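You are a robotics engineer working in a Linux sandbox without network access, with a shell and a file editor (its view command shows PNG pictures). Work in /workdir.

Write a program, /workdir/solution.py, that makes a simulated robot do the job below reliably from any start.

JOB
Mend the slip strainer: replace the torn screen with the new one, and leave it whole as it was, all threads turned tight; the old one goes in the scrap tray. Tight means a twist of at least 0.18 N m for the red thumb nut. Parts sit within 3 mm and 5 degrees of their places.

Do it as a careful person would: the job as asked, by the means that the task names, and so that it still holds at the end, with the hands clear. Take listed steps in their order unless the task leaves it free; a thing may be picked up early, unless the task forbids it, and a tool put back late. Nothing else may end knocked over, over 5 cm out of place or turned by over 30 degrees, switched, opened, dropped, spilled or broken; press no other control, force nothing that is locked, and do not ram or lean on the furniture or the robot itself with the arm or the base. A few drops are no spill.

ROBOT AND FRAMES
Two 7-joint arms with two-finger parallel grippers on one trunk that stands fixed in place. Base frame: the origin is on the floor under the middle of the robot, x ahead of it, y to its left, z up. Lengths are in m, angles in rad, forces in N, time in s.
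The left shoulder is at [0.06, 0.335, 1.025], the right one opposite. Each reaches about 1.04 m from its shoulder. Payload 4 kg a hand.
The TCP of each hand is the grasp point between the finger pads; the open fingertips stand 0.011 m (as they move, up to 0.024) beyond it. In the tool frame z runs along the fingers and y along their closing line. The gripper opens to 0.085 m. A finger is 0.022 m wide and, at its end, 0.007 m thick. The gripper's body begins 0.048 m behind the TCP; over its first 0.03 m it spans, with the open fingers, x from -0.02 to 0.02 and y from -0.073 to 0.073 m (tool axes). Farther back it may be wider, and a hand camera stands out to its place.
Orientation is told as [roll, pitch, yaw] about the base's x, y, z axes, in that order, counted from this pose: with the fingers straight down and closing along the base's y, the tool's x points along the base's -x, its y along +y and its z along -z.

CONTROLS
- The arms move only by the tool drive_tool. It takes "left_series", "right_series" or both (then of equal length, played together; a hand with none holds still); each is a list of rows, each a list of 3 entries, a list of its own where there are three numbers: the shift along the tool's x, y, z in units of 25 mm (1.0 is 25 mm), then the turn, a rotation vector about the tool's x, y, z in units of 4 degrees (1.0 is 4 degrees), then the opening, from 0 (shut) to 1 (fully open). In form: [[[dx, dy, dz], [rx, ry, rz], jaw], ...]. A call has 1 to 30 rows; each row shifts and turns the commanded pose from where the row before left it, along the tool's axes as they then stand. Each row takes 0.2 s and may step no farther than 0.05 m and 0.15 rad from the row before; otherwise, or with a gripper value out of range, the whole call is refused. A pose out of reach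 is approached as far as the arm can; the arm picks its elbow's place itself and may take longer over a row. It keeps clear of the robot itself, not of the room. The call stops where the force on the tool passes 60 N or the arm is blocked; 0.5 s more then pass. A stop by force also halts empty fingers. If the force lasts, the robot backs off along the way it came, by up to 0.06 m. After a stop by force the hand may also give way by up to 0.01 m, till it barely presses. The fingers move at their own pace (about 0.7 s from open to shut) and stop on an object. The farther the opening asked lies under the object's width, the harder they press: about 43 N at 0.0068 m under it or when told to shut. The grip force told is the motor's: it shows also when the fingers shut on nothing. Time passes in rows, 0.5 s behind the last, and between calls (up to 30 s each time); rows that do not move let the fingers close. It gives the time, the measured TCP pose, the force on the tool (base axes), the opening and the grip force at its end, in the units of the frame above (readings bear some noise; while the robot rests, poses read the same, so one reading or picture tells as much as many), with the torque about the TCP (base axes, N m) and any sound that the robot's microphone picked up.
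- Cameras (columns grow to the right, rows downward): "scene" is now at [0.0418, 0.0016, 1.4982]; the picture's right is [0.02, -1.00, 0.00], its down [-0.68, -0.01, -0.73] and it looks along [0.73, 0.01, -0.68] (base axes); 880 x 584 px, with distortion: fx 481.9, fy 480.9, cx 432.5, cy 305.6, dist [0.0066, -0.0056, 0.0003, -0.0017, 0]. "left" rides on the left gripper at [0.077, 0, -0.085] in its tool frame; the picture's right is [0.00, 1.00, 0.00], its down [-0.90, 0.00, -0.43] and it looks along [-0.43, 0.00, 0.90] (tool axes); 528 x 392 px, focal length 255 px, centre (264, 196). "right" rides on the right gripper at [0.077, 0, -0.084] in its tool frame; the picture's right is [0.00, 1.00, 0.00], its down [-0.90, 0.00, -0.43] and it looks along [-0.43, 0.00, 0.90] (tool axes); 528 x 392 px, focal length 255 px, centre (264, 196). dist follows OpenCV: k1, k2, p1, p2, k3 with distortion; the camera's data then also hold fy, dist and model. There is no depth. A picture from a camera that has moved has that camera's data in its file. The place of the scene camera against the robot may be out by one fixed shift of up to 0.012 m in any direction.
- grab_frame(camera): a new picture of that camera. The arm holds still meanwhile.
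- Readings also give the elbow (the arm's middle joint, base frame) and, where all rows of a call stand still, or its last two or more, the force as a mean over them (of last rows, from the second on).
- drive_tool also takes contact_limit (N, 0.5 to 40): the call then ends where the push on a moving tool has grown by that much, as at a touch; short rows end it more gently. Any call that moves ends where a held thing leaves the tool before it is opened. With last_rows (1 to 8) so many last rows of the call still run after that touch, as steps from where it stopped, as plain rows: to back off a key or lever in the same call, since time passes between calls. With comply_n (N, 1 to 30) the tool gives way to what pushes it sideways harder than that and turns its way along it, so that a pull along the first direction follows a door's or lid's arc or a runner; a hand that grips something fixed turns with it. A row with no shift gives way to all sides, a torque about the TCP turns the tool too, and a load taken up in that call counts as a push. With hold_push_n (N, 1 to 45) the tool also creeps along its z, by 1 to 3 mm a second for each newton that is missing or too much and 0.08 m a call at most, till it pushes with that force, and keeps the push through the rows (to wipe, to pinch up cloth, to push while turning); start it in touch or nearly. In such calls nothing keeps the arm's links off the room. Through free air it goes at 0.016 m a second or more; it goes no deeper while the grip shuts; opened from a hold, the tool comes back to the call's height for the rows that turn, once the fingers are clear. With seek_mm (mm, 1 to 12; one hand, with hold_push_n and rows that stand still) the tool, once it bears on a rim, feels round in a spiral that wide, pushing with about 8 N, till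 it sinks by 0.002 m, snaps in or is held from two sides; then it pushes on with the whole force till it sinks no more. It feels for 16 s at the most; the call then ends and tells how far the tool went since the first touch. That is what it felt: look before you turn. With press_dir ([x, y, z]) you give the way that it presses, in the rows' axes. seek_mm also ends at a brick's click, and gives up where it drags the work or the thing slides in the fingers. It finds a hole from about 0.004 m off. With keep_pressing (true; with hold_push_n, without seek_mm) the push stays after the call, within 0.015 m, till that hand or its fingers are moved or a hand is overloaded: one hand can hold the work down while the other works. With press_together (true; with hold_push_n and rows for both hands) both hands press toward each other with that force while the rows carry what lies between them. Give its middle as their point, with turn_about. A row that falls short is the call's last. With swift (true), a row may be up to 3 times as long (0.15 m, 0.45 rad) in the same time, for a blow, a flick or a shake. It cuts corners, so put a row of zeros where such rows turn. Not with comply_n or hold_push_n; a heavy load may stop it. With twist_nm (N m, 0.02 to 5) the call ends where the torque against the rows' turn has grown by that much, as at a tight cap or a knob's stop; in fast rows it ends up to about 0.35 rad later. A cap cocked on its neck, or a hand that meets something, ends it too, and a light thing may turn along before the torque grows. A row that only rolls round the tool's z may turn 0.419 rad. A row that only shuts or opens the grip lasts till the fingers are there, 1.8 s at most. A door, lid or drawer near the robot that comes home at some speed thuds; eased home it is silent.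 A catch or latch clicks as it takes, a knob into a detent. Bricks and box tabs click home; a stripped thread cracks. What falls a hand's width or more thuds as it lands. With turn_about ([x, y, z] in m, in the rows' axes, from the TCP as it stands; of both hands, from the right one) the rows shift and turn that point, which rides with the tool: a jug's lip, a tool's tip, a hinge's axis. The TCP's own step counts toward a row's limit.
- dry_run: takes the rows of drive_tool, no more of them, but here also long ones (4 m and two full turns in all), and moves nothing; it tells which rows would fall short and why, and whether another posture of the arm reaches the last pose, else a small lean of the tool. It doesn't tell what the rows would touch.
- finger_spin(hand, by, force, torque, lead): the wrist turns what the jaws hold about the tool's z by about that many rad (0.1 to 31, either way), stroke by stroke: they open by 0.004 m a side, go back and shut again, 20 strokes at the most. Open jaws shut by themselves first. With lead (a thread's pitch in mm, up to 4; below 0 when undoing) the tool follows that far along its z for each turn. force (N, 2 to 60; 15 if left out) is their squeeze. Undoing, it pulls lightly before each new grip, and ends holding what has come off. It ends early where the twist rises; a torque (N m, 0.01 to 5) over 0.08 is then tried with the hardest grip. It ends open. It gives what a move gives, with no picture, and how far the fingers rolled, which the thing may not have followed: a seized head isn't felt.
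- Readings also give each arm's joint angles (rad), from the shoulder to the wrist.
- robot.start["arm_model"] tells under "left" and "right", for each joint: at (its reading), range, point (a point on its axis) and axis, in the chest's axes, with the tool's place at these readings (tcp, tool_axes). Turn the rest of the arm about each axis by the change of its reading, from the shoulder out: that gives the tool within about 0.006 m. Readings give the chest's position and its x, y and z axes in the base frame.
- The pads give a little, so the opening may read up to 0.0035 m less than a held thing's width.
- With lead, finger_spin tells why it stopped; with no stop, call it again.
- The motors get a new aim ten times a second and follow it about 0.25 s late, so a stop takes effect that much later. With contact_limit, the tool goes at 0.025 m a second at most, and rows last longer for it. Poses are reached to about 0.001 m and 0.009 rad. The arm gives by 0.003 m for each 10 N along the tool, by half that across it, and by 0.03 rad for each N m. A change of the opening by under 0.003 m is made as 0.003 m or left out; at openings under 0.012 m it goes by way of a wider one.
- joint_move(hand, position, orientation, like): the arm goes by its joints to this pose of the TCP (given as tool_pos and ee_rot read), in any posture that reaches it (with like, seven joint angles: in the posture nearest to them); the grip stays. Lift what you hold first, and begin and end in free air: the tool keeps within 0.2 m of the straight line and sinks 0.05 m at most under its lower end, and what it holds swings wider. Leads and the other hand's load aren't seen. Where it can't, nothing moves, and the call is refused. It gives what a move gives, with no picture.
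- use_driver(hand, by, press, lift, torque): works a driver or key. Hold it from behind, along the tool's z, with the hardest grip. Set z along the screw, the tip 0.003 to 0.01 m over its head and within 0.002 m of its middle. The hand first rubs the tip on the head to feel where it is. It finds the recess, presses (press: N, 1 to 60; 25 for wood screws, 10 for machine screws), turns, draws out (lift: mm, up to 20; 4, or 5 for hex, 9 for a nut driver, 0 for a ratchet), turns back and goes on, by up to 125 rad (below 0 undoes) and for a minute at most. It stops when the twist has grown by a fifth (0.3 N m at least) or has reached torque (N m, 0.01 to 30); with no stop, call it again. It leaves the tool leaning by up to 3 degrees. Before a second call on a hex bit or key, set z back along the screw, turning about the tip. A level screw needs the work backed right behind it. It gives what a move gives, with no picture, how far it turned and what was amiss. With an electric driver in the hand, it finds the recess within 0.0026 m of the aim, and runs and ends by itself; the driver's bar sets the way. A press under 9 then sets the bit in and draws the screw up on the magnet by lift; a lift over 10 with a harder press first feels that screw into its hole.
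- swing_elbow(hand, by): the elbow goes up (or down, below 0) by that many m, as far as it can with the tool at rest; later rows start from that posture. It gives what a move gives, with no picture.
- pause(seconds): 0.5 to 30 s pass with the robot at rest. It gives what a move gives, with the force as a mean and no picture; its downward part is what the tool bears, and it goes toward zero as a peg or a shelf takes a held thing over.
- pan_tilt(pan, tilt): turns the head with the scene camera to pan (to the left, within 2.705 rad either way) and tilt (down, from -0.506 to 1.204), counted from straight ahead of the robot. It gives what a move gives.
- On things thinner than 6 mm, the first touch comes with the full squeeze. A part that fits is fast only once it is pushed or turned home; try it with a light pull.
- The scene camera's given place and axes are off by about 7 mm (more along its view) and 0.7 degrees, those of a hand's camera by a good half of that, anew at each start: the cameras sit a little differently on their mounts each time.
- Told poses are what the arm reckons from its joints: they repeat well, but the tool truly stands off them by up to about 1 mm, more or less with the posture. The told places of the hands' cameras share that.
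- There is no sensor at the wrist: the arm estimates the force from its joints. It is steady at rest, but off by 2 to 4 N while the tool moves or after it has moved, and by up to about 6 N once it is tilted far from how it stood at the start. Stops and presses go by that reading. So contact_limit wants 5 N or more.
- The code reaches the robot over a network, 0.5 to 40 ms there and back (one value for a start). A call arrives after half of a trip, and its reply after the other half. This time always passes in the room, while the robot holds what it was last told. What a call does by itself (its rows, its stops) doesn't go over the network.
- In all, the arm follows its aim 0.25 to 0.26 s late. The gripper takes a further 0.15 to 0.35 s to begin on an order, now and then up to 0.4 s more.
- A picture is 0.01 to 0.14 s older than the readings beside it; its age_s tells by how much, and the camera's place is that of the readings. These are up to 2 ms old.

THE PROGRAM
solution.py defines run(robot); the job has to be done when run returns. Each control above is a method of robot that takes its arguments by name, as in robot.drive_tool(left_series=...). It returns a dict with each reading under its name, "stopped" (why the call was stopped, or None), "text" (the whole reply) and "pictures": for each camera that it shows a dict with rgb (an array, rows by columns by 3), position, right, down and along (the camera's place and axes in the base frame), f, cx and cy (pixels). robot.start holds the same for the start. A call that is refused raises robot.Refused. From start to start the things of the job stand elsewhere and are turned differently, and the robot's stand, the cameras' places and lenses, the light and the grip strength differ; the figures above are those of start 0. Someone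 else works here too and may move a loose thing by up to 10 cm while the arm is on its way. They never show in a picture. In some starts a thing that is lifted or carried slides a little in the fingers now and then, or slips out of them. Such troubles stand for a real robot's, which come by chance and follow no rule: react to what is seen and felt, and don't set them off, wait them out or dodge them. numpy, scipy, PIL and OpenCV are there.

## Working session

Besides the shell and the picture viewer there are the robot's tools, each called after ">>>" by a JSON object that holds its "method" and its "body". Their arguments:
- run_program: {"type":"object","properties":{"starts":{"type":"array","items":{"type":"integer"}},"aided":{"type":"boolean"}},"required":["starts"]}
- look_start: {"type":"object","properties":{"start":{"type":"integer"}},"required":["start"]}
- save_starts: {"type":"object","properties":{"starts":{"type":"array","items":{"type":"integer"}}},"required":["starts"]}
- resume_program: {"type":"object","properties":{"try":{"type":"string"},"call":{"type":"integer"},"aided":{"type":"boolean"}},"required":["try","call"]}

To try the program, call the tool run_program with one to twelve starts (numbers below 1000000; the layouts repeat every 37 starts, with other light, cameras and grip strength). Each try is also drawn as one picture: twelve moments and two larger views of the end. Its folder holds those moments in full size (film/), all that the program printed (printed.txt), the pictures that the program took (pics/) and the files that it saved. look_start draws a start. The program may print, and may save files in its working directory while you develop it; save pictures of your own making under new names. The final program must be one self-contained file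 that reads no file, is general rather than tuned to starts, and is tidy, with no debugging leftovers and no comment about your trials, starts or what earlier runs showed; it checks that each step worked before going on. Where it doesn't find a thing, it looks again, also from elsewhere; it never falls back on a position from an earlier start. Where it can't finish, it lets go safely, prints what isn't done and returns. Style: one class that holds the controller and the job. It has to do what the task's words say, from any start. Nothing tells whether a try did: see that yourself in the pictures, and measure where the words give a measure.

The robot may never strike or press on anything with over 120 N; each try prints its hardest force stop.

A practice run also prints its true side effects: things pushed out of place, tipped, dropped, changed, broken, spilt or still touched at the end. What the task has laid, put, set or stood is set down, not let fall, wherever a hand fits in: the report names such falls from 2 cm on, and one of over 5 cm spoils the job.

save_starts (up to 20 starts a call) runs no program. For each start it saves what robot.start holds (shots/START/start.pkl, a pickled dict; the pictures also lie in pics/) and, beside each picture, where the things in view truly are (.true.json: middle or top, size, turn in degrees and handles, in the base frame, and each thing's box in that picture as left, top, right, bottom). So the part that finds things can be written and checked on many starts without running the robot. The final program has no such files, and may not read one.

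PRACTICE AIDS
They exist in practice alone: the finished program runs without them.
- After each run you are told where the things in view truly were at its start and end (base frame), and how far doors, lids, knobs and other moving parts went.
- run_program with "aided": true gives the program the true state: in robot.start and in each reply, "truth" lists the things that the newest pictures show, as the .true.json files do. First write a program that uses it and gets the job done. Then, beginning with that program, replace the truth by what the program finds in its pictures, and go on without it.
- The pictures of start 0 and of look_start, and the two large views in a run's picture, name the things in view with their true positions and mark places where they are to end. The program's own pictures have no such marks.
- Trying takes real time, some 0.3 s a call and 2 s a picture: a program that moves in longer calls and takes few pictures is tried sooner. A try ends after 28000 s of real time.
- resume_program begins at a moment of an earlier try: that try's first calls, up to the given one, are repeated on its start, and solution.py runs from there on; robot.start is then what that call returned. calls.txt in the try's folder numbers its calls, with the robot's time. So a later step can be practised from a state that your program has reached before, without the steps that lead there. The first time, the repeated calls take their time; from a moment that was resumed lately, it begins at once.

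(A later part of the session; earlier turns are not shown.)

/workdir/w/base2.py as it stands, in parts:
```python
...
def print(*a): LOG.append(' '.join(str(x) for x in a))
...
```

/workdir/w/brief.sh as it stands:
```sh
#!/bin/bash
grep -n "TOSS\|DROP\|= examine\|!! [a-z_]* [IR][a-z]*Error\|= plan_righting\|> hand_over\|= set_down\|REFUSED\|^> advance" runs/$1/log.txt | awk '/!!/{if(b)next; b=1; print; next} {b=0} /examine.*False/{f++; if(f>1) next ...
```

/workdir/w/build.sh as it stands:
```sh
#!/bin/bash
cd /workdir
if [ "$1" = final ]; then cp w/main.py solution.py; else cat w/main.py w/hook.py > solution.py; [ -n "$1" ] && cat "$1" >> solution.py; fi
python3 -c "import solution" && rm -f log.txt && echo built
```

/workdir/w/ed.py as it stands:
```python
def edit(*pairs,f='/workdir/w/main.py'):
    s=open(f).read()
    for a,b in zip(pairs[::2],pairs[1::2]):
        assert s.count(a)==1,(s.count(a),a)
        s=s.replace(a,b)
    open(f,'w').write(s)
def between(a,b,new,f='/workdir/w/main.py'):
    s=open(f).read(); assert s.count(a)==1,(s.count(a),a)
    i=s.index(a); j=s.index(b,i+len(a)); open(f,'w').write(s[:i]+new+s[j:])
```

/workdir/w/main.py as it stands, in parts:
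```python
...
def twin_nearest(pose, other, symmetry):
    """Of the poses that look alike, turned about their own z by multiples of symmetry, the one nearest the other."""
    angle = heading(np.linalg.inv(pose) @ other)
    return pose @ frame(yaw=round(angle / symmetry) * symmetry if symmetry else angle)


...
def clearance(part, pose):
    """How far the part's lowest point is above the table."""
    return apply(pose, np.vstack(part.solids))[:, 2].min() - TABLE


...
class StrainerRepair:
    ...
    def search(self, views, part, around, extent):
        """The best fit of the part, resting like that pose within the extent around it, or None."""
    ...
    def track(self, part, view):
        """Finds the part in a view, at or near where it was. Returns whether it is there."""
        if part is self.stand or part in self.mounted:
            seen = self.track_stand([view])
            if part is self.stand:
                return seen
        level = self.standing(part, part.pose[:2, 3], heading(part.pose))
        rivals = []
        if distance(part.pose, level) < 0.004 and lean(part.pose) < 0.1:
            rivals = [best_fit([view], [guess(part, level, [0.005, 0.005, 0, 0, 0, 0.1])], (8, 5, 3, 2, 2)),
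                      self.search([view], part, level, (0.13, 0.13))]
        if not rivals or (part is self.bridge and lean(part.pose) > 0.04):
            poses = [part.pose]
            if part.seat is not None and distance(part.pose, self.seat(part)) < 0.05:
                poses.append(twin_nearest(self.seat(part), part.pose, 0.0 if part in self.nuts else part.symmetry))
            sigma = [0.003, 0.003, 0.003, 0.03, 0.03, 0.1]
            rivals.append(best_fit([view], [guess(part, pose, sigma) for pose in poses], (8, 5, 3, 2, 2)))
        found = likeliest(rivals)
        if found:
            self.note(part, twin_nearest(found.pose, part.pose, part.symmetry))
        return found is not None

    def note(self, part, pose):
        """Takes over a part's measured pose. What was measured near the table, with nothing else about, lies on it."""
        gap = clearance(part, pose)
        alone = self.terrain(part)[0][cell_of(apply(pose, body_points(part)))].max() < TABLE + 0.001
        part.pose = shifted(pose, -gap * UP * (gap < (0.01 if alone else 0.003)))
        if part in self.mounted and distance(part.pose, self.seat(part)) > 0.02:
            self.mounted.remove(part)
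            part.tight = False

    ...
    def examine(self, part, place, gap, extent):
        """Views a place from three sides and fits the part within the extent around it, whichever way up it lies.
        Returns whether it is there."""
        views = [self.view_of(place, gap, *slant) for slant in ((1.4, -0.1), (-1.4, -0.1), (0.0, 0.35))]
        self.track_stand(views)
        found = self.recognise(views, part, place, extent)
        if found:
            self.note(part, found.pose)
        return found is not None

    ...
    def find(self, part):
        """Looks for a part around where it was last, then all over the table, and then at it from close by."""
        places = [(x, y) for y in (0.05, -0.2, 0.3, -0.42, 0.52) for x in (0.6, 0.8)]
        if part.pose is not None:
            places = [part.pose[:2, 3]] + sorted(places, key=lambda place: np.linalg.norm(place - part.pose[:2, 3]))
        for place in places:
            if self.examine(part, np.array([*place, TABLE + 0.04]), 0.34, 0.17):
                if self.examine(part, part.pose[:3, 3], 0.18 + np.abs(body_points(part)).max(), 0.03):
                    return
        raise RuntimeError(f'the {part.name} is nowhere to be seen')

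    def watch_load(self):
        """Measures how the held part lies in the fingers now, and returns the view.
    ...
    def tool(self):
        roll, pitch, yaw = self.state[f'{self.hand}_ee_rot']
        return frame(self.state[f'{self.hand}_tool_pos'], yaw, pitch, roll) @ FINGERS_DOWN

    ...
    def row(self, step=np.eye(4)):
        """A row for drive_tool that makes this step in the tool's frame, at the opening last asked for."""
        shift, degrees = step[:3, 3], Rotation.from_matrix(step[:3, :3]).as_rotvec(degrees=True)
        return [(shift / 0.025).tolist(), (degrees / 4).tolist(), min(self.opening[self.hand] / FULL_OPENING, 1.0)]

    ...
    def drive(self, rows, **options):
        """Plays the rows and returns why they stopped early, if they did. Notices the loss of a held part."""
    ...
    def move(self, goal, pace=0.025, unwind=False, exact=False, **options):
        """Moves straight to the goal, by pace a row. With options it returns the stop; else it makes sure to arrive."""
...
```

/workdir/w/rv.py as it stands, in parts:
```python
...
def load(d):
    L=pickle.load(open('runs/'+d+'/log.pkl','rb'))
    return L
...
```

```bash
cd /workdir; w/brief.sh 033_start1105 170; grep -n "plan brush bridge seat\|choose_goal seat" runs/033_start1105/log.txt; for d in runs/033_*; do echo $d $(grep -c "set_down False" $d/log.txt) $(grep -c "hold_push_n" $d/log.txt) $(grep -c "close_in False" $d/log.txt) $(grep -c '!!' $d/log.txt); done
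```

```text
49:> advance first nut table
131: = set_down True 
138:> advance second nut table
216: = set_down True 
223:> advance brush bridge table
287: = set_down True 
294:> advance torn screen tray
370: = set_down True 
377:> advance new screen seat
449: = set_down True 
457:> advance brush bridge seat
499: !! set_down  the brush bridge slipped out of the fingers
514: = examine brush bridge True [0.6575 0.1073 0.7960 y72 l0.0] ERR [0.5, 0.3, 0.0] yaw 0.0 tilt 0 
527: = examine brush bridge True [0.6576 0.1073 0.7960 y72 l0.0] ERR [0.6, 0.3, 0.0] yaw 0.0 tilt 0 
528:> advance brush bridge seat
600: = set_down True 
607:> advance second nut seat
667: = set_down True 
674:> advance second nut seat
754:> advance first nut seat
819: = set_down True 
827:> advance first nut seat
410:    = choose_goal seat [0.5760 -0.0312 0.8270 y0 l0.0] (0.0s)
459:    = plan brush bridge seat left lean 0.00 [0.5762 -0.0311 0.8680 y-90 l0.0] (0.0s)
494:    = choose_goal seat [0.5762 -0.0311 0.8680 y-90 l0.0] (0.0s)
530:    = plan brush bridge seat left lean 0.00 [0.5756 -0.0302 0.8680 y-90 l0.0] (0.0s)
562:    = choose_goal seat [0.5756 -0.0302 0.8680 y-90 l0.0] (0.0s)
643:    = choose_goal seat [0.5761 -0.1150 0.8830 y-15 l0.0] (0.0s)
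789:    = choose_goal seat [0.5756 0.0534 0.8830 y45 l0.0] (0.0s)
runs/033_start1096 0 0 0 0
runs/033_start1097 0 0 0 0
runs/033_start1098 0 0 0 0
runs/033_start1099 0 1 0 0
runs/033_start1100 0 0 0 0
runs/033_start1101 0 0 0 0
runs/033_start1102 0 0 0 0
runs/033_start1103 0 1 0 0
runs/033_start1104 0 1 0 0
runs/033_start1105 0 2 0 3
runs/033_start1106 0 0 0 0
runs/033_start1107 0 0 0 0
```

View /workdir/runs/033_start1105/film.png

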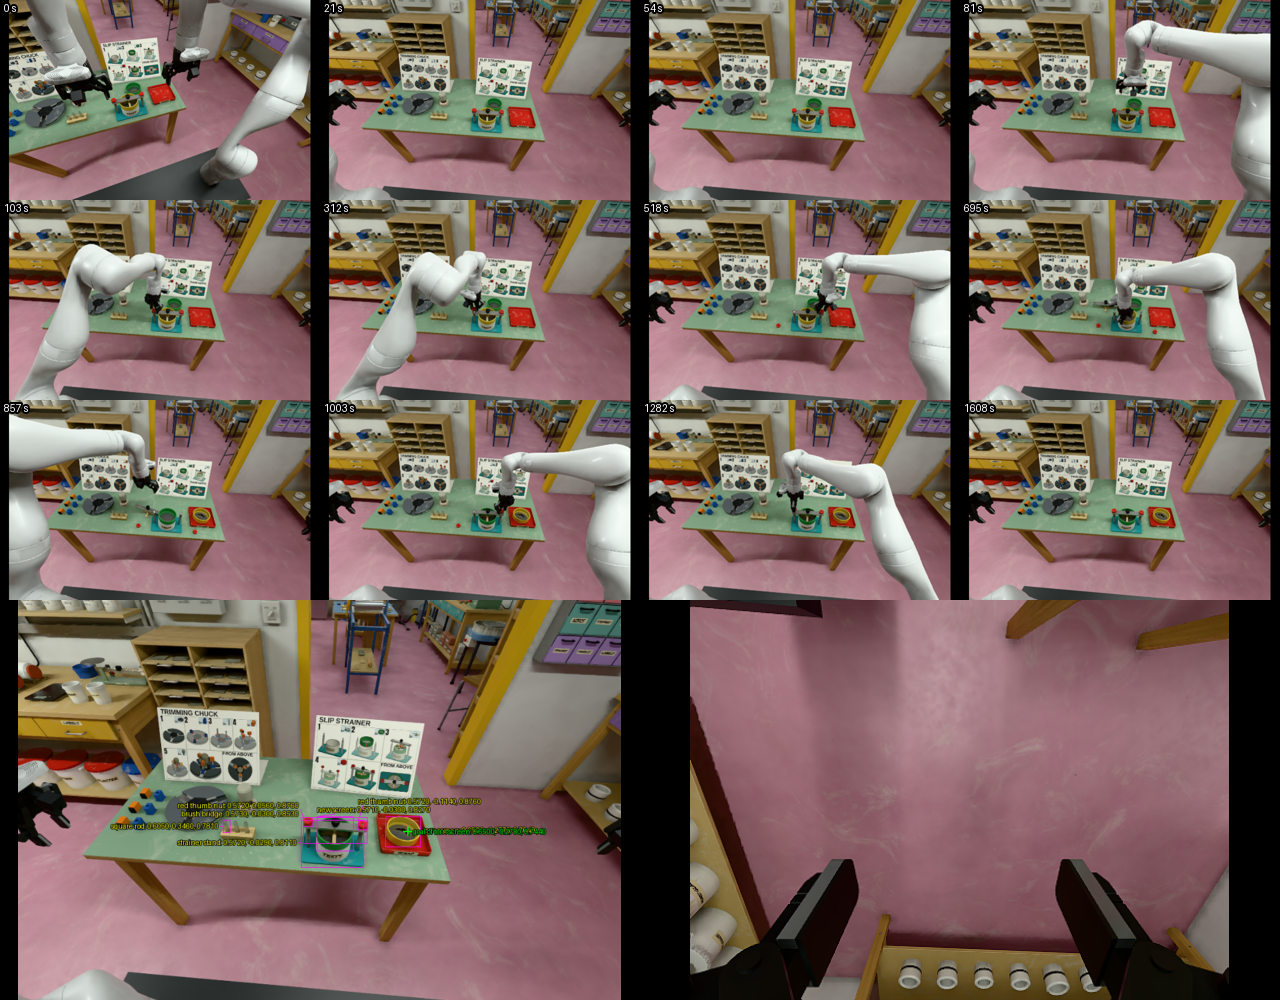

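```bash
cd /workdir/w; python3 - <<'EOF'
from ed import *
edit('''            self.note(part, twin_nearest(found.pose, part.pose, part.symmetry))''','''            self.note(part, found.pose)''',
'''        gap = clearance(part, pose)
        alone =''','''        if part.pose is not None:
            pose = twin_nearest(pose, part.pose, part.symmetry)
        gap = clearance(part, pose)
        alone =''')
EOF
cd ..; for s in 1105 1103 1104 1099; do echo == $s; grep -B9 -A8 "hold_push_n" runs/033_start$s/log.txt | grep -v "\. fit" | sed 's/  */ /g' | cut -c1-330; done
```

```text
== 1105
 = track_stand True [0.5765 -0.0310 0.7400 y-90 l0.0] ERR [1.5, -1.0, -0.0] yaw 0.5 tilt 0 (1.7s)
 #221 drive_ r3 t 766 [ 0.5211 -0.0312 0.8669] [ 0. 0. -1.56] F [-0. -1. -2.] w 0.0043 j7 0.67 
 #222 drive_ r3 t 768 [ 0.5218 -0.0316 0.8663] [ 0. -0. -1.56] F [-0. -2. -3.] w 0.0043 j7 0.66 
 #223 drive_ r18 {'contact_limit': 6} t 771 [ 0.5212 -0.0312 0.8507] [ 0. -0. -1.57] F [-3. -1. -1.] w 0.0043 j7 0.64 stopped in row 14 (right hand): the force on the tool changed by as much as was asked; the commanded pose now lies on the row's line, as far along as the tool got 
 #224 look right (pic 55)
 = watch_load [0.5766 -0.0313 0.8300 y0 l0.9] ERR [-0.4, -0.3, -1.0] yaw -0.0 tilt 1 hold [-0.0001 0.0553 0.021 ] (0.4s)
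 #225 drive_ r3 {'hold_push_n': 8, 'seek_mm': 3} t 789 [ 0.519 -0.0334 0.8471] [ 0.01 0. -1.56] F [3. 2. 6.] w 0.0043 j7 0.66 
 #226 look right (pic 56)
 = watch_load [0.5744 -0.0323 0.8261 y1 l0.7] ERR [0.4, -1.3, -1.9] yaw -0.0 tilt 1 hold [0.0002 0.0552 0.0216] (0.4s)
 = set_down True (5.2s)
 #227 drive_ r5 t 792 [ 0.5193 -0.0331 0.8472] [ 0.01 0. -1.56] F [-1. -2. -0.] w 0.0220 j7 0.66 
 #228 drive_ r6 t 794 [ 0.5159 -0.036 0.88 ] [-0. 0. -1.55] F [-1. -0. -1.] w 0.0220 j7 0.69 
 #229 drive_ r3 t 795 [ 0.5194 -0.0331 0.8851] [ 0.01 0. -1.56] F [-0. -2. -1.] w 0.0220 j7 0.69 
--
 = watch_load [0.5772 0.0545 0.8958 y45 l0.4] ERR [1.2, -0.5, -1.2] yaw 0.1 tilt 0 hold [0.0001 0.0001 0.0198] (0.2s)
 = track_stand True [0.5766 -0.0308 0.7400 y-90 l0.0] ERR [1.6, -0.8, -0.0] yaw 0.1 tilt 0 (0.0s)
 #410 drive_ r3 t 1280 [0.576 0.0546 0.9157] [ 0. -0. -1.57] F [-1. -1. -3.] w 0.0277 j7 0.81 
 #411 drive_ r14 {'contact_limit': 6} t 1282 [0.5763 0.0546 0.9075] [ 0. -0. -1.57] F [-1. -2. -2.] w 0.0277 j7 0.80 stopped in row 10 (right hand): the force on the tool changed by as much as was asked; the commanded pose now lies on the row's line, as far along as the tool got 
 #412 look right (pic 99)
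 = watch_load [0.5763 0.0547 0.8879 y45 l0.2] ERR [0.3, -0.3, -0.1] yaw 0.1 tilt 0 hold [ 0.0001 -0.0001 0.0196] (0.2s)
 #413 drive_ r3 {'hold_push_n': 8, 'seek_mm': 3} t 1300 [0.5729 0.0548 0.9021] [ 0.01 0.01 -1.61] F [4. 3. 5.] w 0.0277 j7 0.77 
 #414 look right (pic 100)
 = watch_load [0.5730 0.0554 0.8834 y43 l1.1] ERR [1.0, 0.4, 0.4] yaw -0.4 tilt 0 hold [ 0.0004 -0.0001 0.0187] (0.2s)
 = set_down True (0.9s)
 #415 drive_ r5 t 1302 [0.573 0.0549 0.9022] [ 0.01 0.01 -1.61] F [-1. -2. -3.] w 0.0446 j7 0.77 
 #416 drive_ r6 t 1304 [0.5702 0.0509 0.9247] [-0. 0. -1.6] F [-0. -1. -4.] w 0.0446 j7 0.78 
 #417 drive_ r3 t 1305 [0.5729 0.0547 0.9325] [ 0. 0.01 -1.61] F [-0. -2. -3.] w 0.0446 j7 0.78 
== 1103
 = watch_load [0.6741 -0.0617 0.8960 y-63 l0.3] ERR [0.1, 0.3, -0.0] yaw 0.3 tilt 0 hold [-0.0001 0.0005 0.0181] (0.2s)
 = track_stand True [0.6779 0.0238 0.7400 y87 l0.0] ERR [0.9, -0.2, -0.0] yaw 0.0 tilt 0 (0.0s)
 #369 drive_ r3 t 1159 [ 0.6727 -0.0605 0.9141] [ 0.01 -0.01 -1.1 ] F [-1. -2. -2.] w 0.0276 j7 1.50 
 #370 drive_ r3 t 1160 [ 0.6728 -0.0609 0.914 ] [ 0. -0. -1.11] F [-1. -0. -2.] w 0.0276 j7 1.50 
 #371 drive_ r14 {'contact_limit': 6} t 1163 [ 0.6729 -0.0607 0.9061] [ 0. -0. -1.11] F [-1. -1. -2.] w 0.0276 j7 1.50 stopped in row 9 (right hand): the force on the tool changed by as much as was asked; the commanded pose now lies on the row's line, as far along as the tool got 
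 #372 look right (pic 91)
 = watch_load [0.6729 -0.0603 0.8889 y-63 l0.5] ERR [-0.1, 1.7, 0.9] yaw 0.5 tilt 0 hold [0.0004 0. 0.0172] (0.2s)
 #373 drive_ r3 {'hold_push_n': 8, 'seek_mm': 3} t 1181 [ 0.6718 -0.0628 0.9004] [ 0.01 -0.01 -1.15] F [-0. -0. 7.] w 0.0276 j7 1.45 
 #374 look right (pic 92)
 = watch_load [0.6722 -0.0622 0.8837 y-66 l0.6] ERR [-0.8, 1.8, 0.7] yaw 0.0 tilt 0 hold [0.0006 0.0004 0.0167] (0.2s)
 = set_down True (0.8s)
 #375 drive_ r5 t 1183 [ 0.6718 -0.0628 0.9005] [ 0.01 -0.01 -1.15] F [-1. 0. 0.] w 0.0449 j7 1.45 
 #376 drive_ r6 t 1185 [ 0.67 -0.0624 0.9237] [ 0. -0.01 -1.13] F [-1. -1. -2.] w 0.0449 j7 1.48 
 #377 drive_ r3 t 1186 [ 0.6719 -0.0631 0.931 ] [ 0.01 -0.01 -1.15] F [-2. -1. -2.] w 0.0449 j7 1.47 
== 1104
 = watch_load [0.7041 -0.1526 0.8962 y-24 l0.3] ERR [0.1, 0.4, 0.2] yaw -0.0 tilt 0 hold [-0.0005 -0.0002 0.0177] (0.2s)
 = track_stand True [0.6952 -0.0678 0.7400 y-84 l0.0] ERR [0.2, -1.8, -0.0] yaw -0.1 tilt 0 (0.0s)
 #291 drive_ r3 t 886 [ 0.704 -0.1522 0.9138] [ 0.02 0.01 -1.99] F [-1. 1. -2.] w 0.0275 j7 0.79 
 #292 drive_ r15 {'contact_limit': 6} t 888 [ 0.7041 -0.1513 0.906 ] [ 0.03 0.02 -1.99] F [-3. 1. -1.] w 0.0275 j7 0.79 stopped in row 10 (right hand): the force on the tool changed by as much as was asked; the commanded pose now lies on the row's line, as far along as the tool got 
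 #293 look right (pic 73)
 = watch_load [0.7040 -0.1513 0.8884 y-24 l0.6] ERR [0.0, 0.7, 0.4] yaw -0.1 tilt 1 hold [-0.0003 -0.0005 0.0176] (0.2s)
 #294 drive_ r3 {'hold_push_n': 8, 'seek_mm': 3} t 893 [ 0.7041 -0.1501 0.901 ] [ 0.02 0.01 -1.99] F [-2. 1. 2.] w 0.0275 j7 0.78 stopped in row 3 (right hand): it sank and bears again, or is held from two sides; the commanded pose is now the measured one 
 #295 look right (pic 74)
 = watch_load [0.7042 -0.1499 0.8843 y-24 l0.7] ERR [0.2, 1.1, 1.3] yaw -0.4 tilt 0 hold [ 0.0001 -0.0003 0.0167] (0.2s)
 = set_down True (1.0s)
 #296 drive_ r5 t 895 [ 0.7041 -0.1501 0.9009] [ 0.02 0.01 -1.99] F [-2. 0. 1.] w 0.0449 j7 0.78 
 #297 drive_ r5 t 897 [ 0.7039 -0.1502 0.9308] [ 0.02 0.01 -1.99] F [-3. -0. -0.] w 0.0449 j7 0.79 
 #298 look right (pic 75)
== 1099
 = watch_load [0.6418 0.2055 0.8963 y3 l0.5] ERR [0.8, 0.5, -0.7] yaw 0.7 tilt 0 hold [-0.0004 -0.0005 0.0192] (0.2s)
 = track_stand True [0.6455 0.1212 0.7400 y-87 l0.0] ERR [1.5, -0.8, -0.0] yaw -0.1 tilt 0 (0.0s)
 #361 drive_ l3 t 1114 [0.6412 0.2064 0.9156] [-0. 0. -2.32] F [2. 1. 4.] w 0.0276 j7 -0.91 
 #362 drive_ l3 t 1115 [0.6423 0.2055 0.9145] [-0. 0. -2.31] F [2. 1. 4.] w 0.0276 j7 -0.92 
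 #363 drive_ l14 {'contact_limit': 6} t 1117 [0.6423 0.2059 0.9074] [-0. 0. -2.31] F [1. 1. 5.] w 0.0276 j7 -0.92 stopped in row 9 (left hand): the force on the tool changed by as much as was asked; the commanded pose now lies on the row's line, as far along as the tool got 
 #364 look left (pic 89)
 = watch_load [0.6419 0.2062 0.8887 y3 l0.2] ERR [0.9, 1.2, -0.3] yaw -0.1 tilt 1 hold [-0.0001 -0.0004 0.0187] (0.2s)
 #365 drive_ l3 {'hold_push_n': 8, 'seek_mm': 3} t 1121 [0.6408 0.2072 0.9014] [-0. 0. -2.31] F [1. 1. 4.] w 0.0276 j7 -0.92 stopped in row 3 (left hand): it sank and bears again, or is held from two sides; the commanded pose is now the measured one 
 #366 look left (pic 90)
 = watch_load [0.6413 0.2082 0.8838 y3 l1.0] ERR [1.3, 2.2, 0.8] yaw 0.3 tilt 0 hold [ 0.001 -0.0003 0.0176] (0.2s)
 = set_down True (0.7s)
 #367 drive_ l5 t 1123 [0.6408 0.2072 0.9014] [-0. 0. -2.31] F [1. 0. 4.] w 0.0448 j7 -0.92 
 #368 drive_ l6 t 1125 [0.6408 0.2078 0.9315] [-0. 0. -2.31] F [-1. -0. 3.] w 0.0448 j7 -0.92 
 #369 look left (pic 91)
```

```bash
cd /workdir; python3 - <<'EOF'
import glob,re
for f in sorted(glob.glob('runs/02[2-9]*/log.txt')+glob.glob('runs/03*/log.txt')):
    L=open(f).read().splitlines(); part=None
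    for i,l in enumerate(L):
        m=re.search(r'> set_down (.*) seat',l)
        if m: part=m[1]
        if 'hold_push_n' in l:
            prev=next(x for x in L[i-1::-1] if 'drive_' in x)
            g=lambda s:[float(v) for v in re.search(r't (\d+) \[([^\]]*)\]',s)[2].split()]
            t=lambda s:int(re.search(r' t (\d+) ',s)[1])
            a,b=g(prev),g(l)
            res=next((x for x in L[i:] if '= set_down' in x or '!!' in x),'').split()[:3]
            print(f[5:18],part[:10],'dt',t(l)-t(prev),'d',[round((y-x)*1000,1) for x,y in zip(a,b)],l.partition('hand): ')[2][:40],res[-1:])
EOF
```

```text
024_start1050 brush brid dt 7 d [-0.8, -1.1, -6.3] it sank and bears again, or is held from ['True']
024_start1056 first thum dt 18 d [-0.8, 0.4, -5.0]  ['True']
024_start1058 first thum dt 4 d [-0.4, 1.7, -6.0] it sank and bears again, or is held from ['True']
024_start1060 first thum dt 18 d [0.0, 1.1, -5.2]  ['True']
024_start2006 second thu dt 5 d [-0.5, 1.3, -5.8] it sank and bears again, or is held from ['True']
027_start1061 second thu dt 4 d [0.9, 1.2, -5.4] it sank and bears again, or is held from ['True']
027_start1062 first thum dt 6 d [-0.8, -0.7, -5.4] it sank and bears again, or is held from ['True']
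027_start1063 second thu dt 7 d [0.3, 1.0, -5.2] it sank and bears again, or is held from ['True']
027_start1067 second thu dt 3 d [-0.9, 0.5, -5.2] it sank and bears again, or is held from ['True']
027_start1068 second thu dt 18 d [0.2, -0.6, -4.8]  ['True']
027_start1070 second thu dt 6 d [-1.0, 0.3, -5.7] it sank and bears again, or is held from ['True']
032_start1090 brush brid dt 19 d [-0.8, -0.9, -20.3]  ['True']
033_start1099 first thum dt 4 d [-1.5, 1.3, -6.0] it sank and bears again, or is held from ['True']
033_start1103 first thum dt 18 d [-1.1, -2.1, -5.7]  ['True']
033_start1104 second thu dt 5 d [0.0, 1.2, -5.0] it sank and bears again, or is held from ['True']
033_start1105 new screen dt 18 d [-2.2, -2.2, -3.6]  ['True']
033_start1105 first thum dt 18 d [-3.4, 0.2, -5.4]  ['True']
```

```bash
cd /workdir/w; python3 - <<'EOF'
from ed import *
between('''        """Sinks toward the limit until the load bears;''','''    # Planning''','''        """Sinks toward the limit until the load bears and returns whether it is then at the goal.
        A snug fit that has not gone home is pushed straight, and if that is not enough, felt for."""
        def is_down():
            self.watch_load()
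            return self.load.pose[2, 3] < goal[2, 3] + (0.0028 if snug else 0.01)

        self.move(limit, pace=0.0015, contact_limit=6)
        for feeling in ({}, {'seek_mm': 3}) if snug else ():
            if is_down():
                return True
            self.drive([self.row()] * 6, hold_push_n=8, press_dir=(-self.tool()[2, :3]).tolist(), **feeling)
        return is_down()

''')
EOF
awk 'length>120' main.py; cd ..; w/build.sh
```

```text
built
```

>>> {"method": "run_program", "body": {"starts": [1105,1103,1108,1109,1110,1111,1112,1113,1114,1115,1116,1117], "aided": true}}

```text
start 1105: the program ran to its end; ended at 1488 s after 458 calls; force stops 0; side effects: none; picture: runs/034_start1105/film.png
truly, at the start (base frame, m): strainer stand middle [0.576, -0.03, 0.811], turned -90.0 degrees; new screen middle [0.749, -0.086, 0.76], turned 62.0 degrees; brush bridge middle [0.576, -0.03, 0.853], turned -90.0 degrees; red thumb nut middle [0.575, 0.055, 0.876], turned -90.0 degrees; red thumb nut middle [0.576, -0.115, 0.876], turned -90.0 degrees; torn screen middle [0.576, -0.03, 0.827], turned -90.0 degrees; mend scrap top [0.65, -0.278, 0.744], turned -90.0 degrees
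truly, at the end (base frame, m): strainer stand middle [0.575, -0.03, 0.811], turned -90.0 degrees; new screen middle [0.576, -0.03, 0.827], turned 62.0 degrees; brush bridge middle [0.575, -0.031, 0.853], turned -90.0 degrees; red thumb nut middle [0.575, 0.055, 0.876], turned 17.0 degrees; red thumb nut middle [0.576, -0.115, 0.876], turned -8.0 degrees; torn screen middle [0.652, -0.277, 0.764], turned -90.0 degrees; mend scrap top [0.65, -0.278, 0.744], turned -90.0 degrees; square rod middle [0.605, 0.346, 0.781], turned -90.0 degrees
The strainer is mended and the torn screen lies in the scrap tray.
calls 458 time 1488 cpu 50

start 1103: the program ran to its end; ended at 1448 s after 433 calls; force stops 0; side effects: none; picture: runs/034_start1103/film.png
truly, at the start (base frame, m): strainer stand middle [0.677, 0.023, 0.811], turned -93.0 degrees; new screen middle [0.846, 0.061, 0.76], turned -60.0 degrees; brush bridge middle [0.677, 0.023, 0.853], turned -93.0 degrees; red thumb nut middle [0.681, 0.108, 0.876], turned -93.0 degrees; red thumb nut middle [0.673, -0.062, 0.876], turned -93.0 degrees; torn screen middle [0.677, 0.023, 0.827], turned -93.0 degrees; mend scrap top [0.755, -0.223, 0.744], turned 131.0 degrees; square rod middle [0.705, 0.224, 0.781], turned -90.0 degrees; square rod middle [0.705, 0.26, 0.781], turned -90.0 degrees; square rod middle [0.705, 0.296, 0.781], turned -90.0 degrees; rod block middle [0.705, 0.26, 0.752], turned -90.0 degrees; scrap tray middle [0.755, -0.223, 0.754], turned 131.0 degrees; upturned bud vase middle [0.845, 0.26, 0.799], turned -90.0 degrees
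truly, at the end (base frame, m): strainer stand middle [0.677, 0.023, 0.811], turned -93.0 degrees; new screen middle [0.677, 0.024, 0.827], turned -67.0 degrees; brush bridge middle [0.677, 0.024, 0.853], turned -93.0 degrees; red thumb nut middle [0.681, 0.108, 0.876], turned 116.0 degrees; red thumb nut middle [0.672, -0.061, 0.876], turned -124.0 degrees; torn screen middle [0.755, -0.222, 0.764], turned -94.0 degrees; mend scrap top [0.755, -0.223, 0.744], turned 131.0 degrees
The strainer is mended and the torn screen lies in the scrap tray.
calls 433 time 1448 cpu 57

start 1108: the program ran to its end; ended at 1434 s after 443 calls; force stops 0; side effects: none; picture: runs/034_start1108/film.png
truly, at the start (base frame, m): strainer stand middle [0.634, 0.107, 0.811], turned -87.0 degrees; new screen middle [0.799, 0.086, 0.76], turned -96.0 degrees; brush bridge middle [0.634, 0.107, 0.853], turned -87.0 degrees; red thumb nut middle [0.629, 0.192, 0.876], turned -87.0 degrees; red thumb nut middle [0.638, 0.022, 0.876], turned -87.0 degrees; torn screen middle [0.634, 0.107, 0.827], turned -87.0 degrees; mend scrap top [0.7, -0.178, 0.744], turned -90.0 degrees; square rod middle [0.655, 0.374, 0.781], turned -90.0 degrees; scrap tray middle [0.7, -0.178, 0.754], turned -90.0 degrees; square rod middle [0.655, 0.41, 0.781], turned -90.0 degrees
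truly, at the end (base frame, m): strainer stand middle [0.633, 0.107, 0.811], turned -87.0 degrees; new screen middle [0.634, 0.106, 0.827], turned -98.0 degrees; brush bridge middle [0.634, 0.106, 0.853], turned -87.0 degrees; red thumb nut middle [0.628, 0.191, 0.876], turned 11.0 degrees; red thumb nut middle [0.638, 0.022, 0.876], turned -48.0 degrees; torn screen middle [0.7, -0.178, 0.764], turned -90.0 degrees; mend scrap top [0.7, -0.178, 0.744], turned -90.0 degrees; square rod middle [0.655, 0.446, 0.781], turned -90.0 degrees; square rod middle [0.655, 0.41, 0.781], turned -90.0 degrees
The strainer is mended and the torn screen lies in the scrap tray.
calls 443 time 1434 cpu 51

start 1109: the program ran to its end; ended at 1426 s after 432 calls; force stops 0; side effects: none; picture: runs/034_start1109/film.png
truly, at the start (base frame, m): strainer stand middle [0.6, 0.106, 0.811], turned -80.0 degrees; new screen middle [0.773, 0.18, 0.76], turned 88.0 degrees; brush bridge middle [0.6, 0.106, 0.853], turned -80.0 degrees; red thumb nut middle [0.585, 0.19, 0.876], turned -80.0 degrees; red thumb nut middle [0.616, 0.022, 0.876], turned -80.0 degrees; torn screen middle [0.6, 0.106, 0.827], turned -80.0 degrees; mend scrap top [0.65, -0.228, 0.744], turned -90.0 degrees; square rod middle [0.605, 0.324, 0.781], turned -90.0 degrees; square rod middle [0.605, 0.36, 0.781], turned -90.0 degrees; square rod middle [0.605, 0.396, 0.781], turned -90.0 degrees; rod block middle [0.605, 0.36, 0.752], turned -90.0 degrees; upturned bud vase middle [0.745, 0.36, 0.799], turned -90.0 degrees; scrap tray middle [0.65, -0.228, 0.754], turned -90.0 degrees; bisque collar middle [0.745, 0.36, 0.755], turned -90.0 degrees
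truly, at the end (base frame, m): strainer stand middle [0.6, 0.106, 0.811], turned -79.0 degrees; new screen middle [0.599, 0.106, 0.827], turned 83.0 degrees; brush bridge middle [0.6, 0.106, 0.853], turned -80.0 degrees; red thumb nut middle [0.584, 0.189, 0.876], turned 17.0 degrees; red thumb nut middle [0.616, 0.022, 0.876], turned -72.0 degrees; torn screen middle [0.651, -0.227, 0.764], turned -105.0 degrees; mend scrap top [0.65, -0.228, 0.744], turned -90.0 degrees; square rod middle [0.605, 0.396, 0.781], turned -90.0 degrees; square rod middle [0.605, 0.36, 0.781], turned -90.0 degrees; rod block middle [0.605, 0.36, 0.752], turned -90.0 degrees
The strainer is mended and the torn screen lies in the scrap tray.
calls 432 time 1426 cpu 50

start 1110: the program ran to its end; ended at 1506 s after 448 calls; force stops 0; side effects: none; picture: runs/034_start1110/film.png
truly, at the start (base frame, m): strainer stand middle [0.599, 0.046, 0.811], turned -90.0 degrees; new screen middle [0.769, 0.131, 0.76], turned 48.0 degrees; brush bridge middle [0.599, 0.046, 0.853], turned -90.0 degrees; red thumb nut middle [0.599, 0.131, 0.876], turned -90.0 degrees; red thumb nut middle [0.599, -0.039, 0.876], turned -90.0 degrees; torn screen middle [0.599, 0.046, 0.827], turned -90.0 degrees; mend scrap top [0.65, -0.228, 0.744], turned -90.0 degrees; square rod middle [0.605, 0.324, 0.781], turned -90.0 degrees; square rod middle [0.605, 0.36, 0.781], turned -90.0 degrees; square rod middle [0.605, 0.396, 0.781], turned -90.0 degrees; rod block middle [0.605, 0.36, 0.752], turned -90.0 degrees; upturned bud vase middle [0.745, 0.36, 0.799], turned -90.0 degrees; bisque collar middle [0.745, 0.36, 0.755], turned -90.0 degrees; scrap tray middle [0.65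, -0.228, 0.754], turned -90.0 degrees
truly, at the end (base frame, m): strainer stand middle [0.599, 0.046, 0.811], turned -90.0 degrees; new screen middle [0.598, 0.046, 0.827], turned 49.0 degrees; brush bridge middle [0.599, 0.046, 0.853], turned -90.0 degrees; red thumb nut middle [0.598, 0.131, 0.876], turned 9.0 degrees; red thumb nut middle [0.599, -0.039, 0.876], turned 106.0 degrees; torn screen middle [0.651, -0.226, 0.764], turned -91.0 degrees; mend scrap top [0.65, -0.228, 0.744], turned -90.0 degrees; square rod middle [0.605, 0.396, 0.781], turned -90.0 degrees; square rod middle [0.605, 0.36, 0.781], turned -90.0 degrees; rod block middle [0.605, 0.36, 0.752], turned -90.0 degrees
The strainer is mended and the torn screen lies in the scrap tray.
calls 448 time 1506 cpu 52

start 1111: the program ran to its end; ended at 1426 s after 432 calls; force stops 0; side effects: none; picture: runs/034_start1111/film.png
truly, at the start (base frame, m): strainer stand middle [0.6, 0.117, 0.811], turned -95.0 degrees; new screen middle [0.764, 0.062, 0.76], turned -14.0 degrees; brush bridge middle [0.6, 0.117, 0.853], turned -95.0 degrees; red thumb nut middle [0.608, 0.202, 0.876], turned -95.0 degrees; red thumb nut middle [0.593, 0.033, 0.876], turned -95.0 degrees; torn screen middle [0.6, 0.117, 0.827], turned -95.0 degrees; mend scrap top [0.65, -0.228, 0.744], turned -90.0 degrees; scrap tray middle [0.65, -0.228, 0.754], turned -90.0 degrees; square rod middle [0.605, 0.324, 0.781], turned -90.0 degrees; square rod middle [0.605, 0.36, 0.781], turned -90.0 degrees; square rod middle [0.605, 0.396, 0.781], turned -90.0 degrees; rod block middle [0.605, 0.36, 0.752], turned -90.0 degrees
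truly, at the end (base frame, m): strainer stand middle [0.6, 0.117, 0.811], turned -95.0 degrees; new screen middle [0.6, 0.117, 0.827], turned -23.0 degrees; brush bridge middle [0.6, 0.117, 0.853], turned -95.0 degrees; red thumb nut middle [0.607, 0.202, 0.876], turned -29.0 degrees; red thumb nut middle [0.592, 0.033, 0.876], turned -73.0 degrees; torn screen middle [0.65, -0.227, 0.764], turned -106.0 degrees; mend scrap top [0.65, -0.228, 0.744], turned -90.0 degrees; square rod middle [0.605, 0.396, 0.781], turned -90.0 degrees; square rod middle [0.605, 0.36, 0.781], turned -90.0 degrees; rod block middle [0.605, 0.36, 0.752], turned -90.0 degrees
The strainer is mended and the torn screen lies in the scrap tray.
calls 432 time 1426 cpu 52

start 1112: the program ran to its end; ended at 1443 s after 445 calls; force stops 0; side effects: none; picture: runs/034_start1112/film.png
truly, at the start (base frame, m): strainer stand middle [0.649, 0.096, 0.811], turned -99.0 degrees; new screen middle [0.808, 0.193, 0.76], turned -176.0 degrees; brush bridge middle [0.649, 0.096, 0.853], turned -99.0 degrees; red thumb nut middle [0.662, 0.18, 0.876], turned -99.0 degrees; red thumb nut middle [0.636, 0.012, 0.876], turned -99.0 degrees; torn screen middle [0.649, 0.096, 0.827], turned -99.0 degrees; mend scrap top [0.7, -0.178, 0.744], turned -90.0 degrees; square rod middle [0.655, 0.374, 0.781], turned -90.0 degrees; square rod middle [0.655, 0.41, 0.781], turned -90.0 degrees
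truly, at the end (base frame, m): strainer stand middle [0.649, 0.096, 0.811], turned -99.0 degrees; new screen middle [0.649, 0.096, 0.827], turned 139.0 degrees; brush bridge middle [0.649, 0.096, 0.853], turned -99.0 degrees; red thumb nut middle [0.662, 0.18, 0.876], turned 147.0 degrees; red thumb nut middle [0.636, 0.012, 0.876], turned -65.0 degrees; torn screen middle [0.699, -0.178, 0.764], turned -102.0 degrees; mend scrap top [0.7, -0.178, 0.744], turned -90.0 degrees; square rod middle [0.655, 0.446, 0.781], turned -90.0 degrees; square rod middle [0.655, 0.41, 0.781], turned -90.0 degrees
The strainer is mended and the torn screen lies in the scrap tray.
calls 445 time 1443 cpu 51

start 1113: the program ran to its end; ended at 1463 s after 438 calls; force stops 0; side effects: none; picture: runs/034_start1113/film.png
truly, at the start (base frame, m): strainer stand middle [0.685, -0.056, 0.811], turned -82.0 degrees; new screen middle [0.75, 0.18, 0.76], turned 20.0 degrees; brush bridge middle [0.685, -0.056, 0.853], turned -82.0 degrees; red thumb nut middle [0.673, 0.028, 0.876], turned -82.0 degrees; red thumb nut middle [0.698, -0.14, 0.876], turned -82.0 degrees; torn screen middle [0.685, -0.056, 0.827], turned -82.0 degrees; mend scrap top [0.65, -0.278, 0.744], turned -90.0 degrees; scrap tray middle [0.65, -0.278, 0.754], turned -90.0 degrees; square rod middle [0.605, 0.274, 0.781], turned -90.0 degrees; square rod middle [0.605, 0.31, 0.781], turned -90.0 degrees; square rod middle [0.605, 0.346, 0.781], turned -90.0 degrees; rod block middle [0.605, 0.31, 0.752], turned -90.0 degrees; upturned bud vase middle [0.745, 0.31, 0.799], turned -90.0 degrees
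truly, at the end (base frame, m): strainer stand middle [0.685, -0.056, 0.811], turned -81.0 degrees; new screen middle [0.685, -0.056, 0.827], turned 11.0 degrees; brush bridge middle [0.685, -0.056, 0.853], turned -82.0 degrees; red thumb nut middle [0.672, 0.029, 0.876], turned 159.0 degrees; red thumb nut middle [0.697, -0.14, 0.876], turned -63.0 degrees; torn screen middle [0.657, -0.282, 0.764], turned -75.0 degrees; mend scrap top [0.65, -0.278, 0.744], turned -90.0 degrees; square rod middle [0.605, 0.346, 0.781], turned -90.0 degrees
The strainer is mended and the torn screen lies in the scrap tray.
calls 438 time 1464 cpu 50

start 1114: the program ran to its end; ended at 1462 s after 431 calls; force stops 0; side effects: none; picture: runs/034_start1114/film.png
truly, at the start (base frame, m): strainer stand middle [0.603, 0.025, 0.811], turned -75.0 degrees; new screen middle [0.718, 0.238, 0.76], turned 12.0 degrees; brush bridge middle [0.603, 0.025, 0.853], turned -75.0 degrees; red thumb nut middle [0.581, 0.107, 0.876], turned -75.0 degrees; red thumb nut middle [0.624, -0.058, 0.876], turned -75.0 degrees; torn screen middle [0.603, 0.025, 0.827], turned -75.0 degrees; mend scrap top [0.65, -0.228, 0.744], turned -90.0 degrees; square rod middle [0.605, 0.324, 0.781], turned -90.0 degrees; square rod middle [0.605, 0.36, 0.781], turned -90.0 degrees; square rod middle [0.605, 0.396, 0.781], turned -90.0 degrees; rod block middle [0.605, 0.36, 0.752], turned -90.0 degrees; scrap tray middle [0.65, -0.228, 0.754], turned -90.0 degrees; upturned bud vase middle [0.745, 0.36, 0.799], turned -90.0 degrees
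truly, at the end (base frame, m): strainer stand middle [0.602, 0.025, 0.811], turned -75.0 degrees; new screen middle [0.602, 0.025, 0.827], turned 13.0 degrees; brush bridge middle [0.603, 0.025, 0.853], turned -75.0 degrees; red thumb nut middle [0.58, 0.107, 0.876], turned 51.0 degrees; red thumb nut middle [0.624, -0.058, 0.876], turned -24.0 degrees; torn screen middle [0.651, -0.226, 0.764], turned -74.0 degrees; mend scrap top [0.65, -0.228, 0.744], turned -90.0 degrees; square rod middle [0.605, 0.396, 0.781], turned -90.0 degrees; square rod middle [0.605, 0.36, 0.781], turned -90.0 degrees; rod block middle [0.605, 0.36, 0.752], turned -90.0 degrees; square rod middle [0.605, 0.324, 0.781], turned -90.0 degrees
The strainer is mended and the torn screen lies in the scrap tray.
calls 431 time 1462 cpu 53

start 1115: the program ran to its end; ended at 1468 s after 431 calls; force stops 0; side effects: none; picture: runs/034_start1115/film.png
truly, at the start (base frame, m): strainer stand middle [0.633, 0.022, 0.811], turned -90.0 degrees; new screen middle [0.824, 0.179, 0.76], turned 33.0 degrees; brush bridge middle [0.633, 0.022, 0.853], turned -90.0 degrees; red thumb nut middle [0.634, 0.107, 0.876], turned -90.0 degrees; red thumb nut middle [0.633, -0.063, 0.876], turned -90.0 degrees; torn screen middle [0.633, 0.022, 0.827], turned -90.0 degrees; mend scrap top [0.724, -0.221, 0.744], turned 134.0 degrees; square rod middle [0.655, 0.274, 0.781], turned -90.0 degrees; square rod middle [0.655, 0.31, 0.781], turned -90.0 degrees; square rod middle [0.655, 0.346, 0.781], turned -90.0 degrees; rod block middle [0.655, 0.31, 0.752], turned -90.0 degrees; scrap tray middle [0.724, -0.221, 0.754], turned 134.0 degrees
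truly, at the end (base frame, m): strainer stand middle [0.633, 0.022, 0.811], turned -90.0 degrees; new screen middle [0.633, 0.022, 0.827], turned 27.0 degrees; brush bridge middle [0.633, 0.022, 0.853], turned -91.0 degrees; red thumb nut middle [0.633, 0.107, 0.876], turned -127.0 degrees; red thumb nut middle [0.633, -0.063, 0.876], turned -100.0 degrees; torn screen middle [0.724, -0.222, 0.764], turned -92.0 degrees; mend scrap top [0.724, -0.221, 0.744], turned 134.0 degrees
The strainer is mended and the torn screen lies in the scrap tray.
calls 431 time 1468 cpu 53

start 1116: the program ran to its end; ended at 1479 s after 445 calls; force stops 0; side effects: none; picture: runs/034_start1116/film.png
truly, at the start (base frame, m): strainer stand middle [0.606, 0.038, 0.811], turned -92.0 degrees; new screen middle [0.768, 0.074, 0.76], turned -177.0 degrees; brush bridge middle [0.606, 0.038, 0.853], turned -92.0 degrees; red thumb nut middle [0.608, 0.123, 0.876], turned -92.0 degrees; red thumb nut middle [0.603, -0.047, 0.876], turned -92.0 degrees; torn screen middle [0.606, 0.038, 0.827], turned -92.0 degrees; mend scrap top [0.65, -0.278, 0.744], turned -90.0 degrees; square rod middle [0.605, 0.274, 0.781], turned -90.0 degrees; square rod middle [0.605, 0.31, 0.781], turned -90.0 degrees; square rod middle [0.605, 0.346, 0.781], turned -90.0 degrees; rod block middle [0.605, 0.31, 0.752], turned -90.0 degrees
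truly, at the end (base frame, m): strainer stand middle [0.605, 0.038, 0.811], turned -92.0 degrees; new screen middle [0.606, 0.039, 0.827], turned 178.0 degrees; brush bridge middle [0.606, 0.039, 0.853], turned -92.0 degrees; red thumb nut middle [0.608, 0.123, 0.876], turned 44.0 degrees; red thumb nut middle [0.602, -0.047, 0.876], turned -36.0 degrees; torn screen middle [0.652, -0.275, 0.764], turned -90.0 degrees; mend scrap top [0.65, -0.278, 0.744], turned -90.0 degrees; square rod middle [0.605, 0.346, 0.781], turned -90.0 degrees
The strainer is mended and the torn screen lies in the scrap tray.
calls 445 time 1479 cpu 59

start 1117: the program ran to its end; ended at 1473 s after 437 calls; force stops 0; side effects: none; picture: runs/034_start1117/film.png
truly, at the start (base frame, m): strainer stand middle [0.631, 0.041, 0.811], turned -80.0 degrees; new screen middle [0.66, 0.246, 0.76], turned 19.0 degrees; brush bridge middle [0.631, 0.041, 0.853], turned -80.0 degrees; red thumb nut middle [0.616, 0.124, 0.876], turned -80.0 degrees; red thumb nut middle [0.646, -0.043, 0.876], turned -80.0 degrees; torn screen middle [0.631, 0.041, 0.827], turned -80.0 degrees; mend scrap top [0.65, -0.178, 0.744], turned -90.0 degrees; square rod middle [0.605, 0.374, 0.781], turned -90.0 degrees; square rod middle [0.605, 0.41, 0.781], turned -90.0 degrees; scrap tray middle [0.65, -0.178, 0.754], turned -90.0 degrees
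truly, at the end (base frame, m): strainer stand middle [0.63, 0.041, 0.811], turned -80.0 degrees; new screen middle [0.629, 0.04, 0.827], turned -14.0 degrees; brush bridge middle [0.631, 0.04, 0.853], turned -80.0 degrees; red thumb nut middle [0.615, 0.124, 0.876], turned 40.0 degrees; red thumb nut middle [0.646, -0.043, 0.876], turned -42.0 degrees; torn screen middle [0.65, -0.178, 0.764], turned -120.0 degrees; mend scrap top [0.65, -0.178, 0.744], turned -90.0 degrees; square rod middle [0.605, 0.446, 0.781], turned -90.0 degrees; square rod middle [0.605, 0.41, 0.781], turned -90.0 degrees; square rod middle [0.605, 0.374, 0.781], turned -90.0 degrees; rod block middle [0.605, 0.41, 0.752], turned -90.0 degrees
The strainer is mended and the torn screen lies in the scrap tray.
calls 437 time 1473 cpu 52
```

```bash
cd /workdir; cp w/main.py w/main_v10.py; cat > w/seeks.py <<'EOF'
import glob,re,sys
for f in sorted(glob.glob('runs/'+sys.argv[1]+'/log.txt')):
    L=open(f).read().splitlines(); part=None
    for i,l in enumerate(L):
        m=re.search(r'> set_down (.*) seat',l)
        if m: part=m[1]
        if 'hold_push_n' in l:
            prev=next(x for x in L[i-1::-1] if 'drive_' in x)
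            g=lambda s:[float(v) for v in re.search(r't (\d+) \[([^\]]*)\]',s)[2].split()]
            t=lambda s:int(re.search(r' t (\d+) ',s)[1])
            a,b=g(prev),g(l)
            res=next((x for x in L[i:] if '= set_down' in x or '!!' in x),'').split()[:3]
            print(f[5:18],part[:10],'seek' if 'seek' in l else 'push','dt',t(l)-t(prev),'d',[round((y-x)*1000,1) for x,y in zip(a,b)],re.search(r'F \[.*?\]',l)[0],l.partition('hand): ')[2][:40],res[-1:])
EOF
python3 w/seeks.py '034*'; grep -c "REFUSED\|!!\|False" runs/034*/log.txt; grep -h "finger " runs/034_start1110/log.txt | sed 's/  */ /g' | cut -c1-330 | tail -14
```

```text
034_start1103 second thu push dt 2 d [0.1, 0.1, -0.4] F [1. 1. 7.]  ['True']
034_start1103 second thu seek dt 5 d [1.2, 0.3, -4.8] F [2. 2. 1.] it sank and bears again, or is held from ['True']
034_start1105 first thum push dt 2 d [-0.8, 0.6, -4.9] F [-6. -4.  8.]  ['True']
034_start1110 first thum push dt 2 d [0.4, -0.2, -4.6] F [ 1. -0.  8.]  ['True']
034_start1116 second thu push dt 2 d [0.1, 0.0, -0.1] F [-5.  1.  8.]  ['True']
034_start1116 second thu seek dt 5 d [3.1, 2.7, -6.5] F [-2.  0. -2.] it sank and bears again, or is held from ['True']
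034_start1117 first thum push dt 2 d [-1.1, 1.0, -7.0] F [-5.  0.  8.]  ['True']
runs/034_start1103/log.txt:0
runs/034_start1105/log.txt:0
runs/034_start1108/log.txt:0
runs/034_start1109/log.txt:0
runs/034_start1110/log.txt:1
runs/034_start1111/log.txt:0
runs/034_start1112/log.txt:0
runs/034_start1113/log.txt:0
runs/034_start1114/log.txt:0
runs/034_start1115/log.txt:0
runs/034_start1116/log.txt:1
runs/034_start1117/log.txt:0
 #53 finger l {'by': -31, 'force': 30, 'torque': 0.6, 'lead': -1.25} t 302 [0.5979 0.1314 0.9051] [-0.01 -0.01 -0.32] F [-1. -2. 1.] w 0.0275 j7 -2.83 it has come off its thread and is still held fingers rolled: -12.915; strokes: 5
 #89 finger r {'by': -31, 'force': 30, 'torque': 0.6, 'lead': -1.25} t 439 [ 0.599 -0.0387 0.8973] [-0.01 0.01 0.62] F [-2. 1. -1.] w 0.0416 j7 2.91 fingers rolled: -15.533; strokes: 6
 #95 finger r {'by': -31, 'force': 30, 'torque': 0.6, 'lead': -1.25} t 527 [ 0.5993 -0.0389 0.8994] [0.01 0.01 0.44] F [ 0. -0. 0.] w 0.0436 j7 2.77 fingers rolled: -15.359; strokes: 6
 #102 finger r {'by': -31, 'force': 30, 'torque': 0.6, 'lead': -1.25} t 579 [ 0.6 -0.0389 0.9054] [0. 0. 0.45] F [-0. 1. 0.] w 0.0301 j7 2.78 it has come off its thread and is still held fingers rolled: -9.076; strokes: 4
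 #316 finger r {'by': 31, 'force': 25, 'torque': 0.08, 'lead': 1.25} t 991 [ 0.5991 -0.0394 0.8975] [ 0. -0.01 0.62] F [-1. -0. -0.] w 0.0439 j7 -2.75 fingers rolled: 15.882; strokes: 6
 #322 finger r {'by': 31, 'force': 25, 'torque': 0.08, 'lead': 1.25} t 1066 [ 0.5994 -0.0388 0.8943] [-0. 0.01 0.61] F [-2. -0. -0.] w 0.0416 j7 -2.77 fingers rolled: 15.882; strokes: 6
 #328 finger r {'by': 31, 'force': 25, 'torque': 0.08, 'lead': 1.25} t 1108 [ 0.5994 -0.0391 0.893 ] [-0. 0.01 2.04] F [-1. -1. -1.] w 0.0432 j7 -1.48 the twist at the wrist rose to the torque asked for fingers rolled: 5.794; strokes: 4
 #335 finger r {'by': 31, 'force': 25, 'torque': 0.4, 'lead': 1.25} t 1130 [ 0.5997 -0.0389 0.8946] [ 0. 0. -2.86] F [-0. 1. -0.] w 0.0432 j7 -0.24 the twist at the wrist rose to the torque asked for fingers rolled: 0.314; strokes: 2
 #341 finger r {'by': 31, 'force': 25, 'torque': 0.4, 'lead': 1.25} t 1150 [ 0.5992 -0.0392 0.893 ] [ 0. 0. -2.85] F [-1. 1. -0.] w 0.0445 j7 -0.23 the twist at the wrist rose to the torque asked for fingers rolled: 0.384; strokes: 2
 #393 finger l {'by': 31, 'force': 25, 'torque': 0.08, 'lead': 1.25} t 1287 [0.5983 0.1309 0.8977] [ 0. 0. -0.5] F [ 0. 1. -1.] w 0.0425 j7 2.87 fingers rolled: 15.533; strokes: 6
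 #399 finger l {'by': 31, 'force': 25, 'torque': 0.08, 'lead': 1.25} t 1362 [0.5979 0.131 0.8953] [ 0.01 -0.01 -0.49] F [-1. -1. -1.] w 0.0436 j7 2.85 fingers rolled: 15.533; strokes: 6
 #407 finger l {'by': 31, 'force': 25, 'torque': 0.08, 'lead': 1.25} t 1414 [0.5978 0.131 0.8927] [-0. 0. 2.22] F [-2. -0. -1.] w 0.0436 j7 0.48 the twist at the wrist rose to the torque asked for fingers rolled: 6.318; strokes: 5
 #414 finger l {'by': 31, 'force': 25, 'torque': 0.4, 'lead': 1.25} t 1434 [0.5981 0.1311 0.8934] [-0. 0. 1.88] F [-2. -1. -1.] w 0.0436 j7 0.78 the twist at the wrist rose to the torque asked for fingers rolled: 0.367; strokes: 2
 #419 finger l {'by': 31, 'force': 25, 'torque': 0.4, 'lead': 1.25} t 1451 [0.5982 0.1308 0.8929] [0. 0. 2.37] F [-1. -2. 0.] w 0.0436 j7 0.35 the twist at the wrist rose to the torque asked for fingers rolled: 0.017; strokes: 2
```

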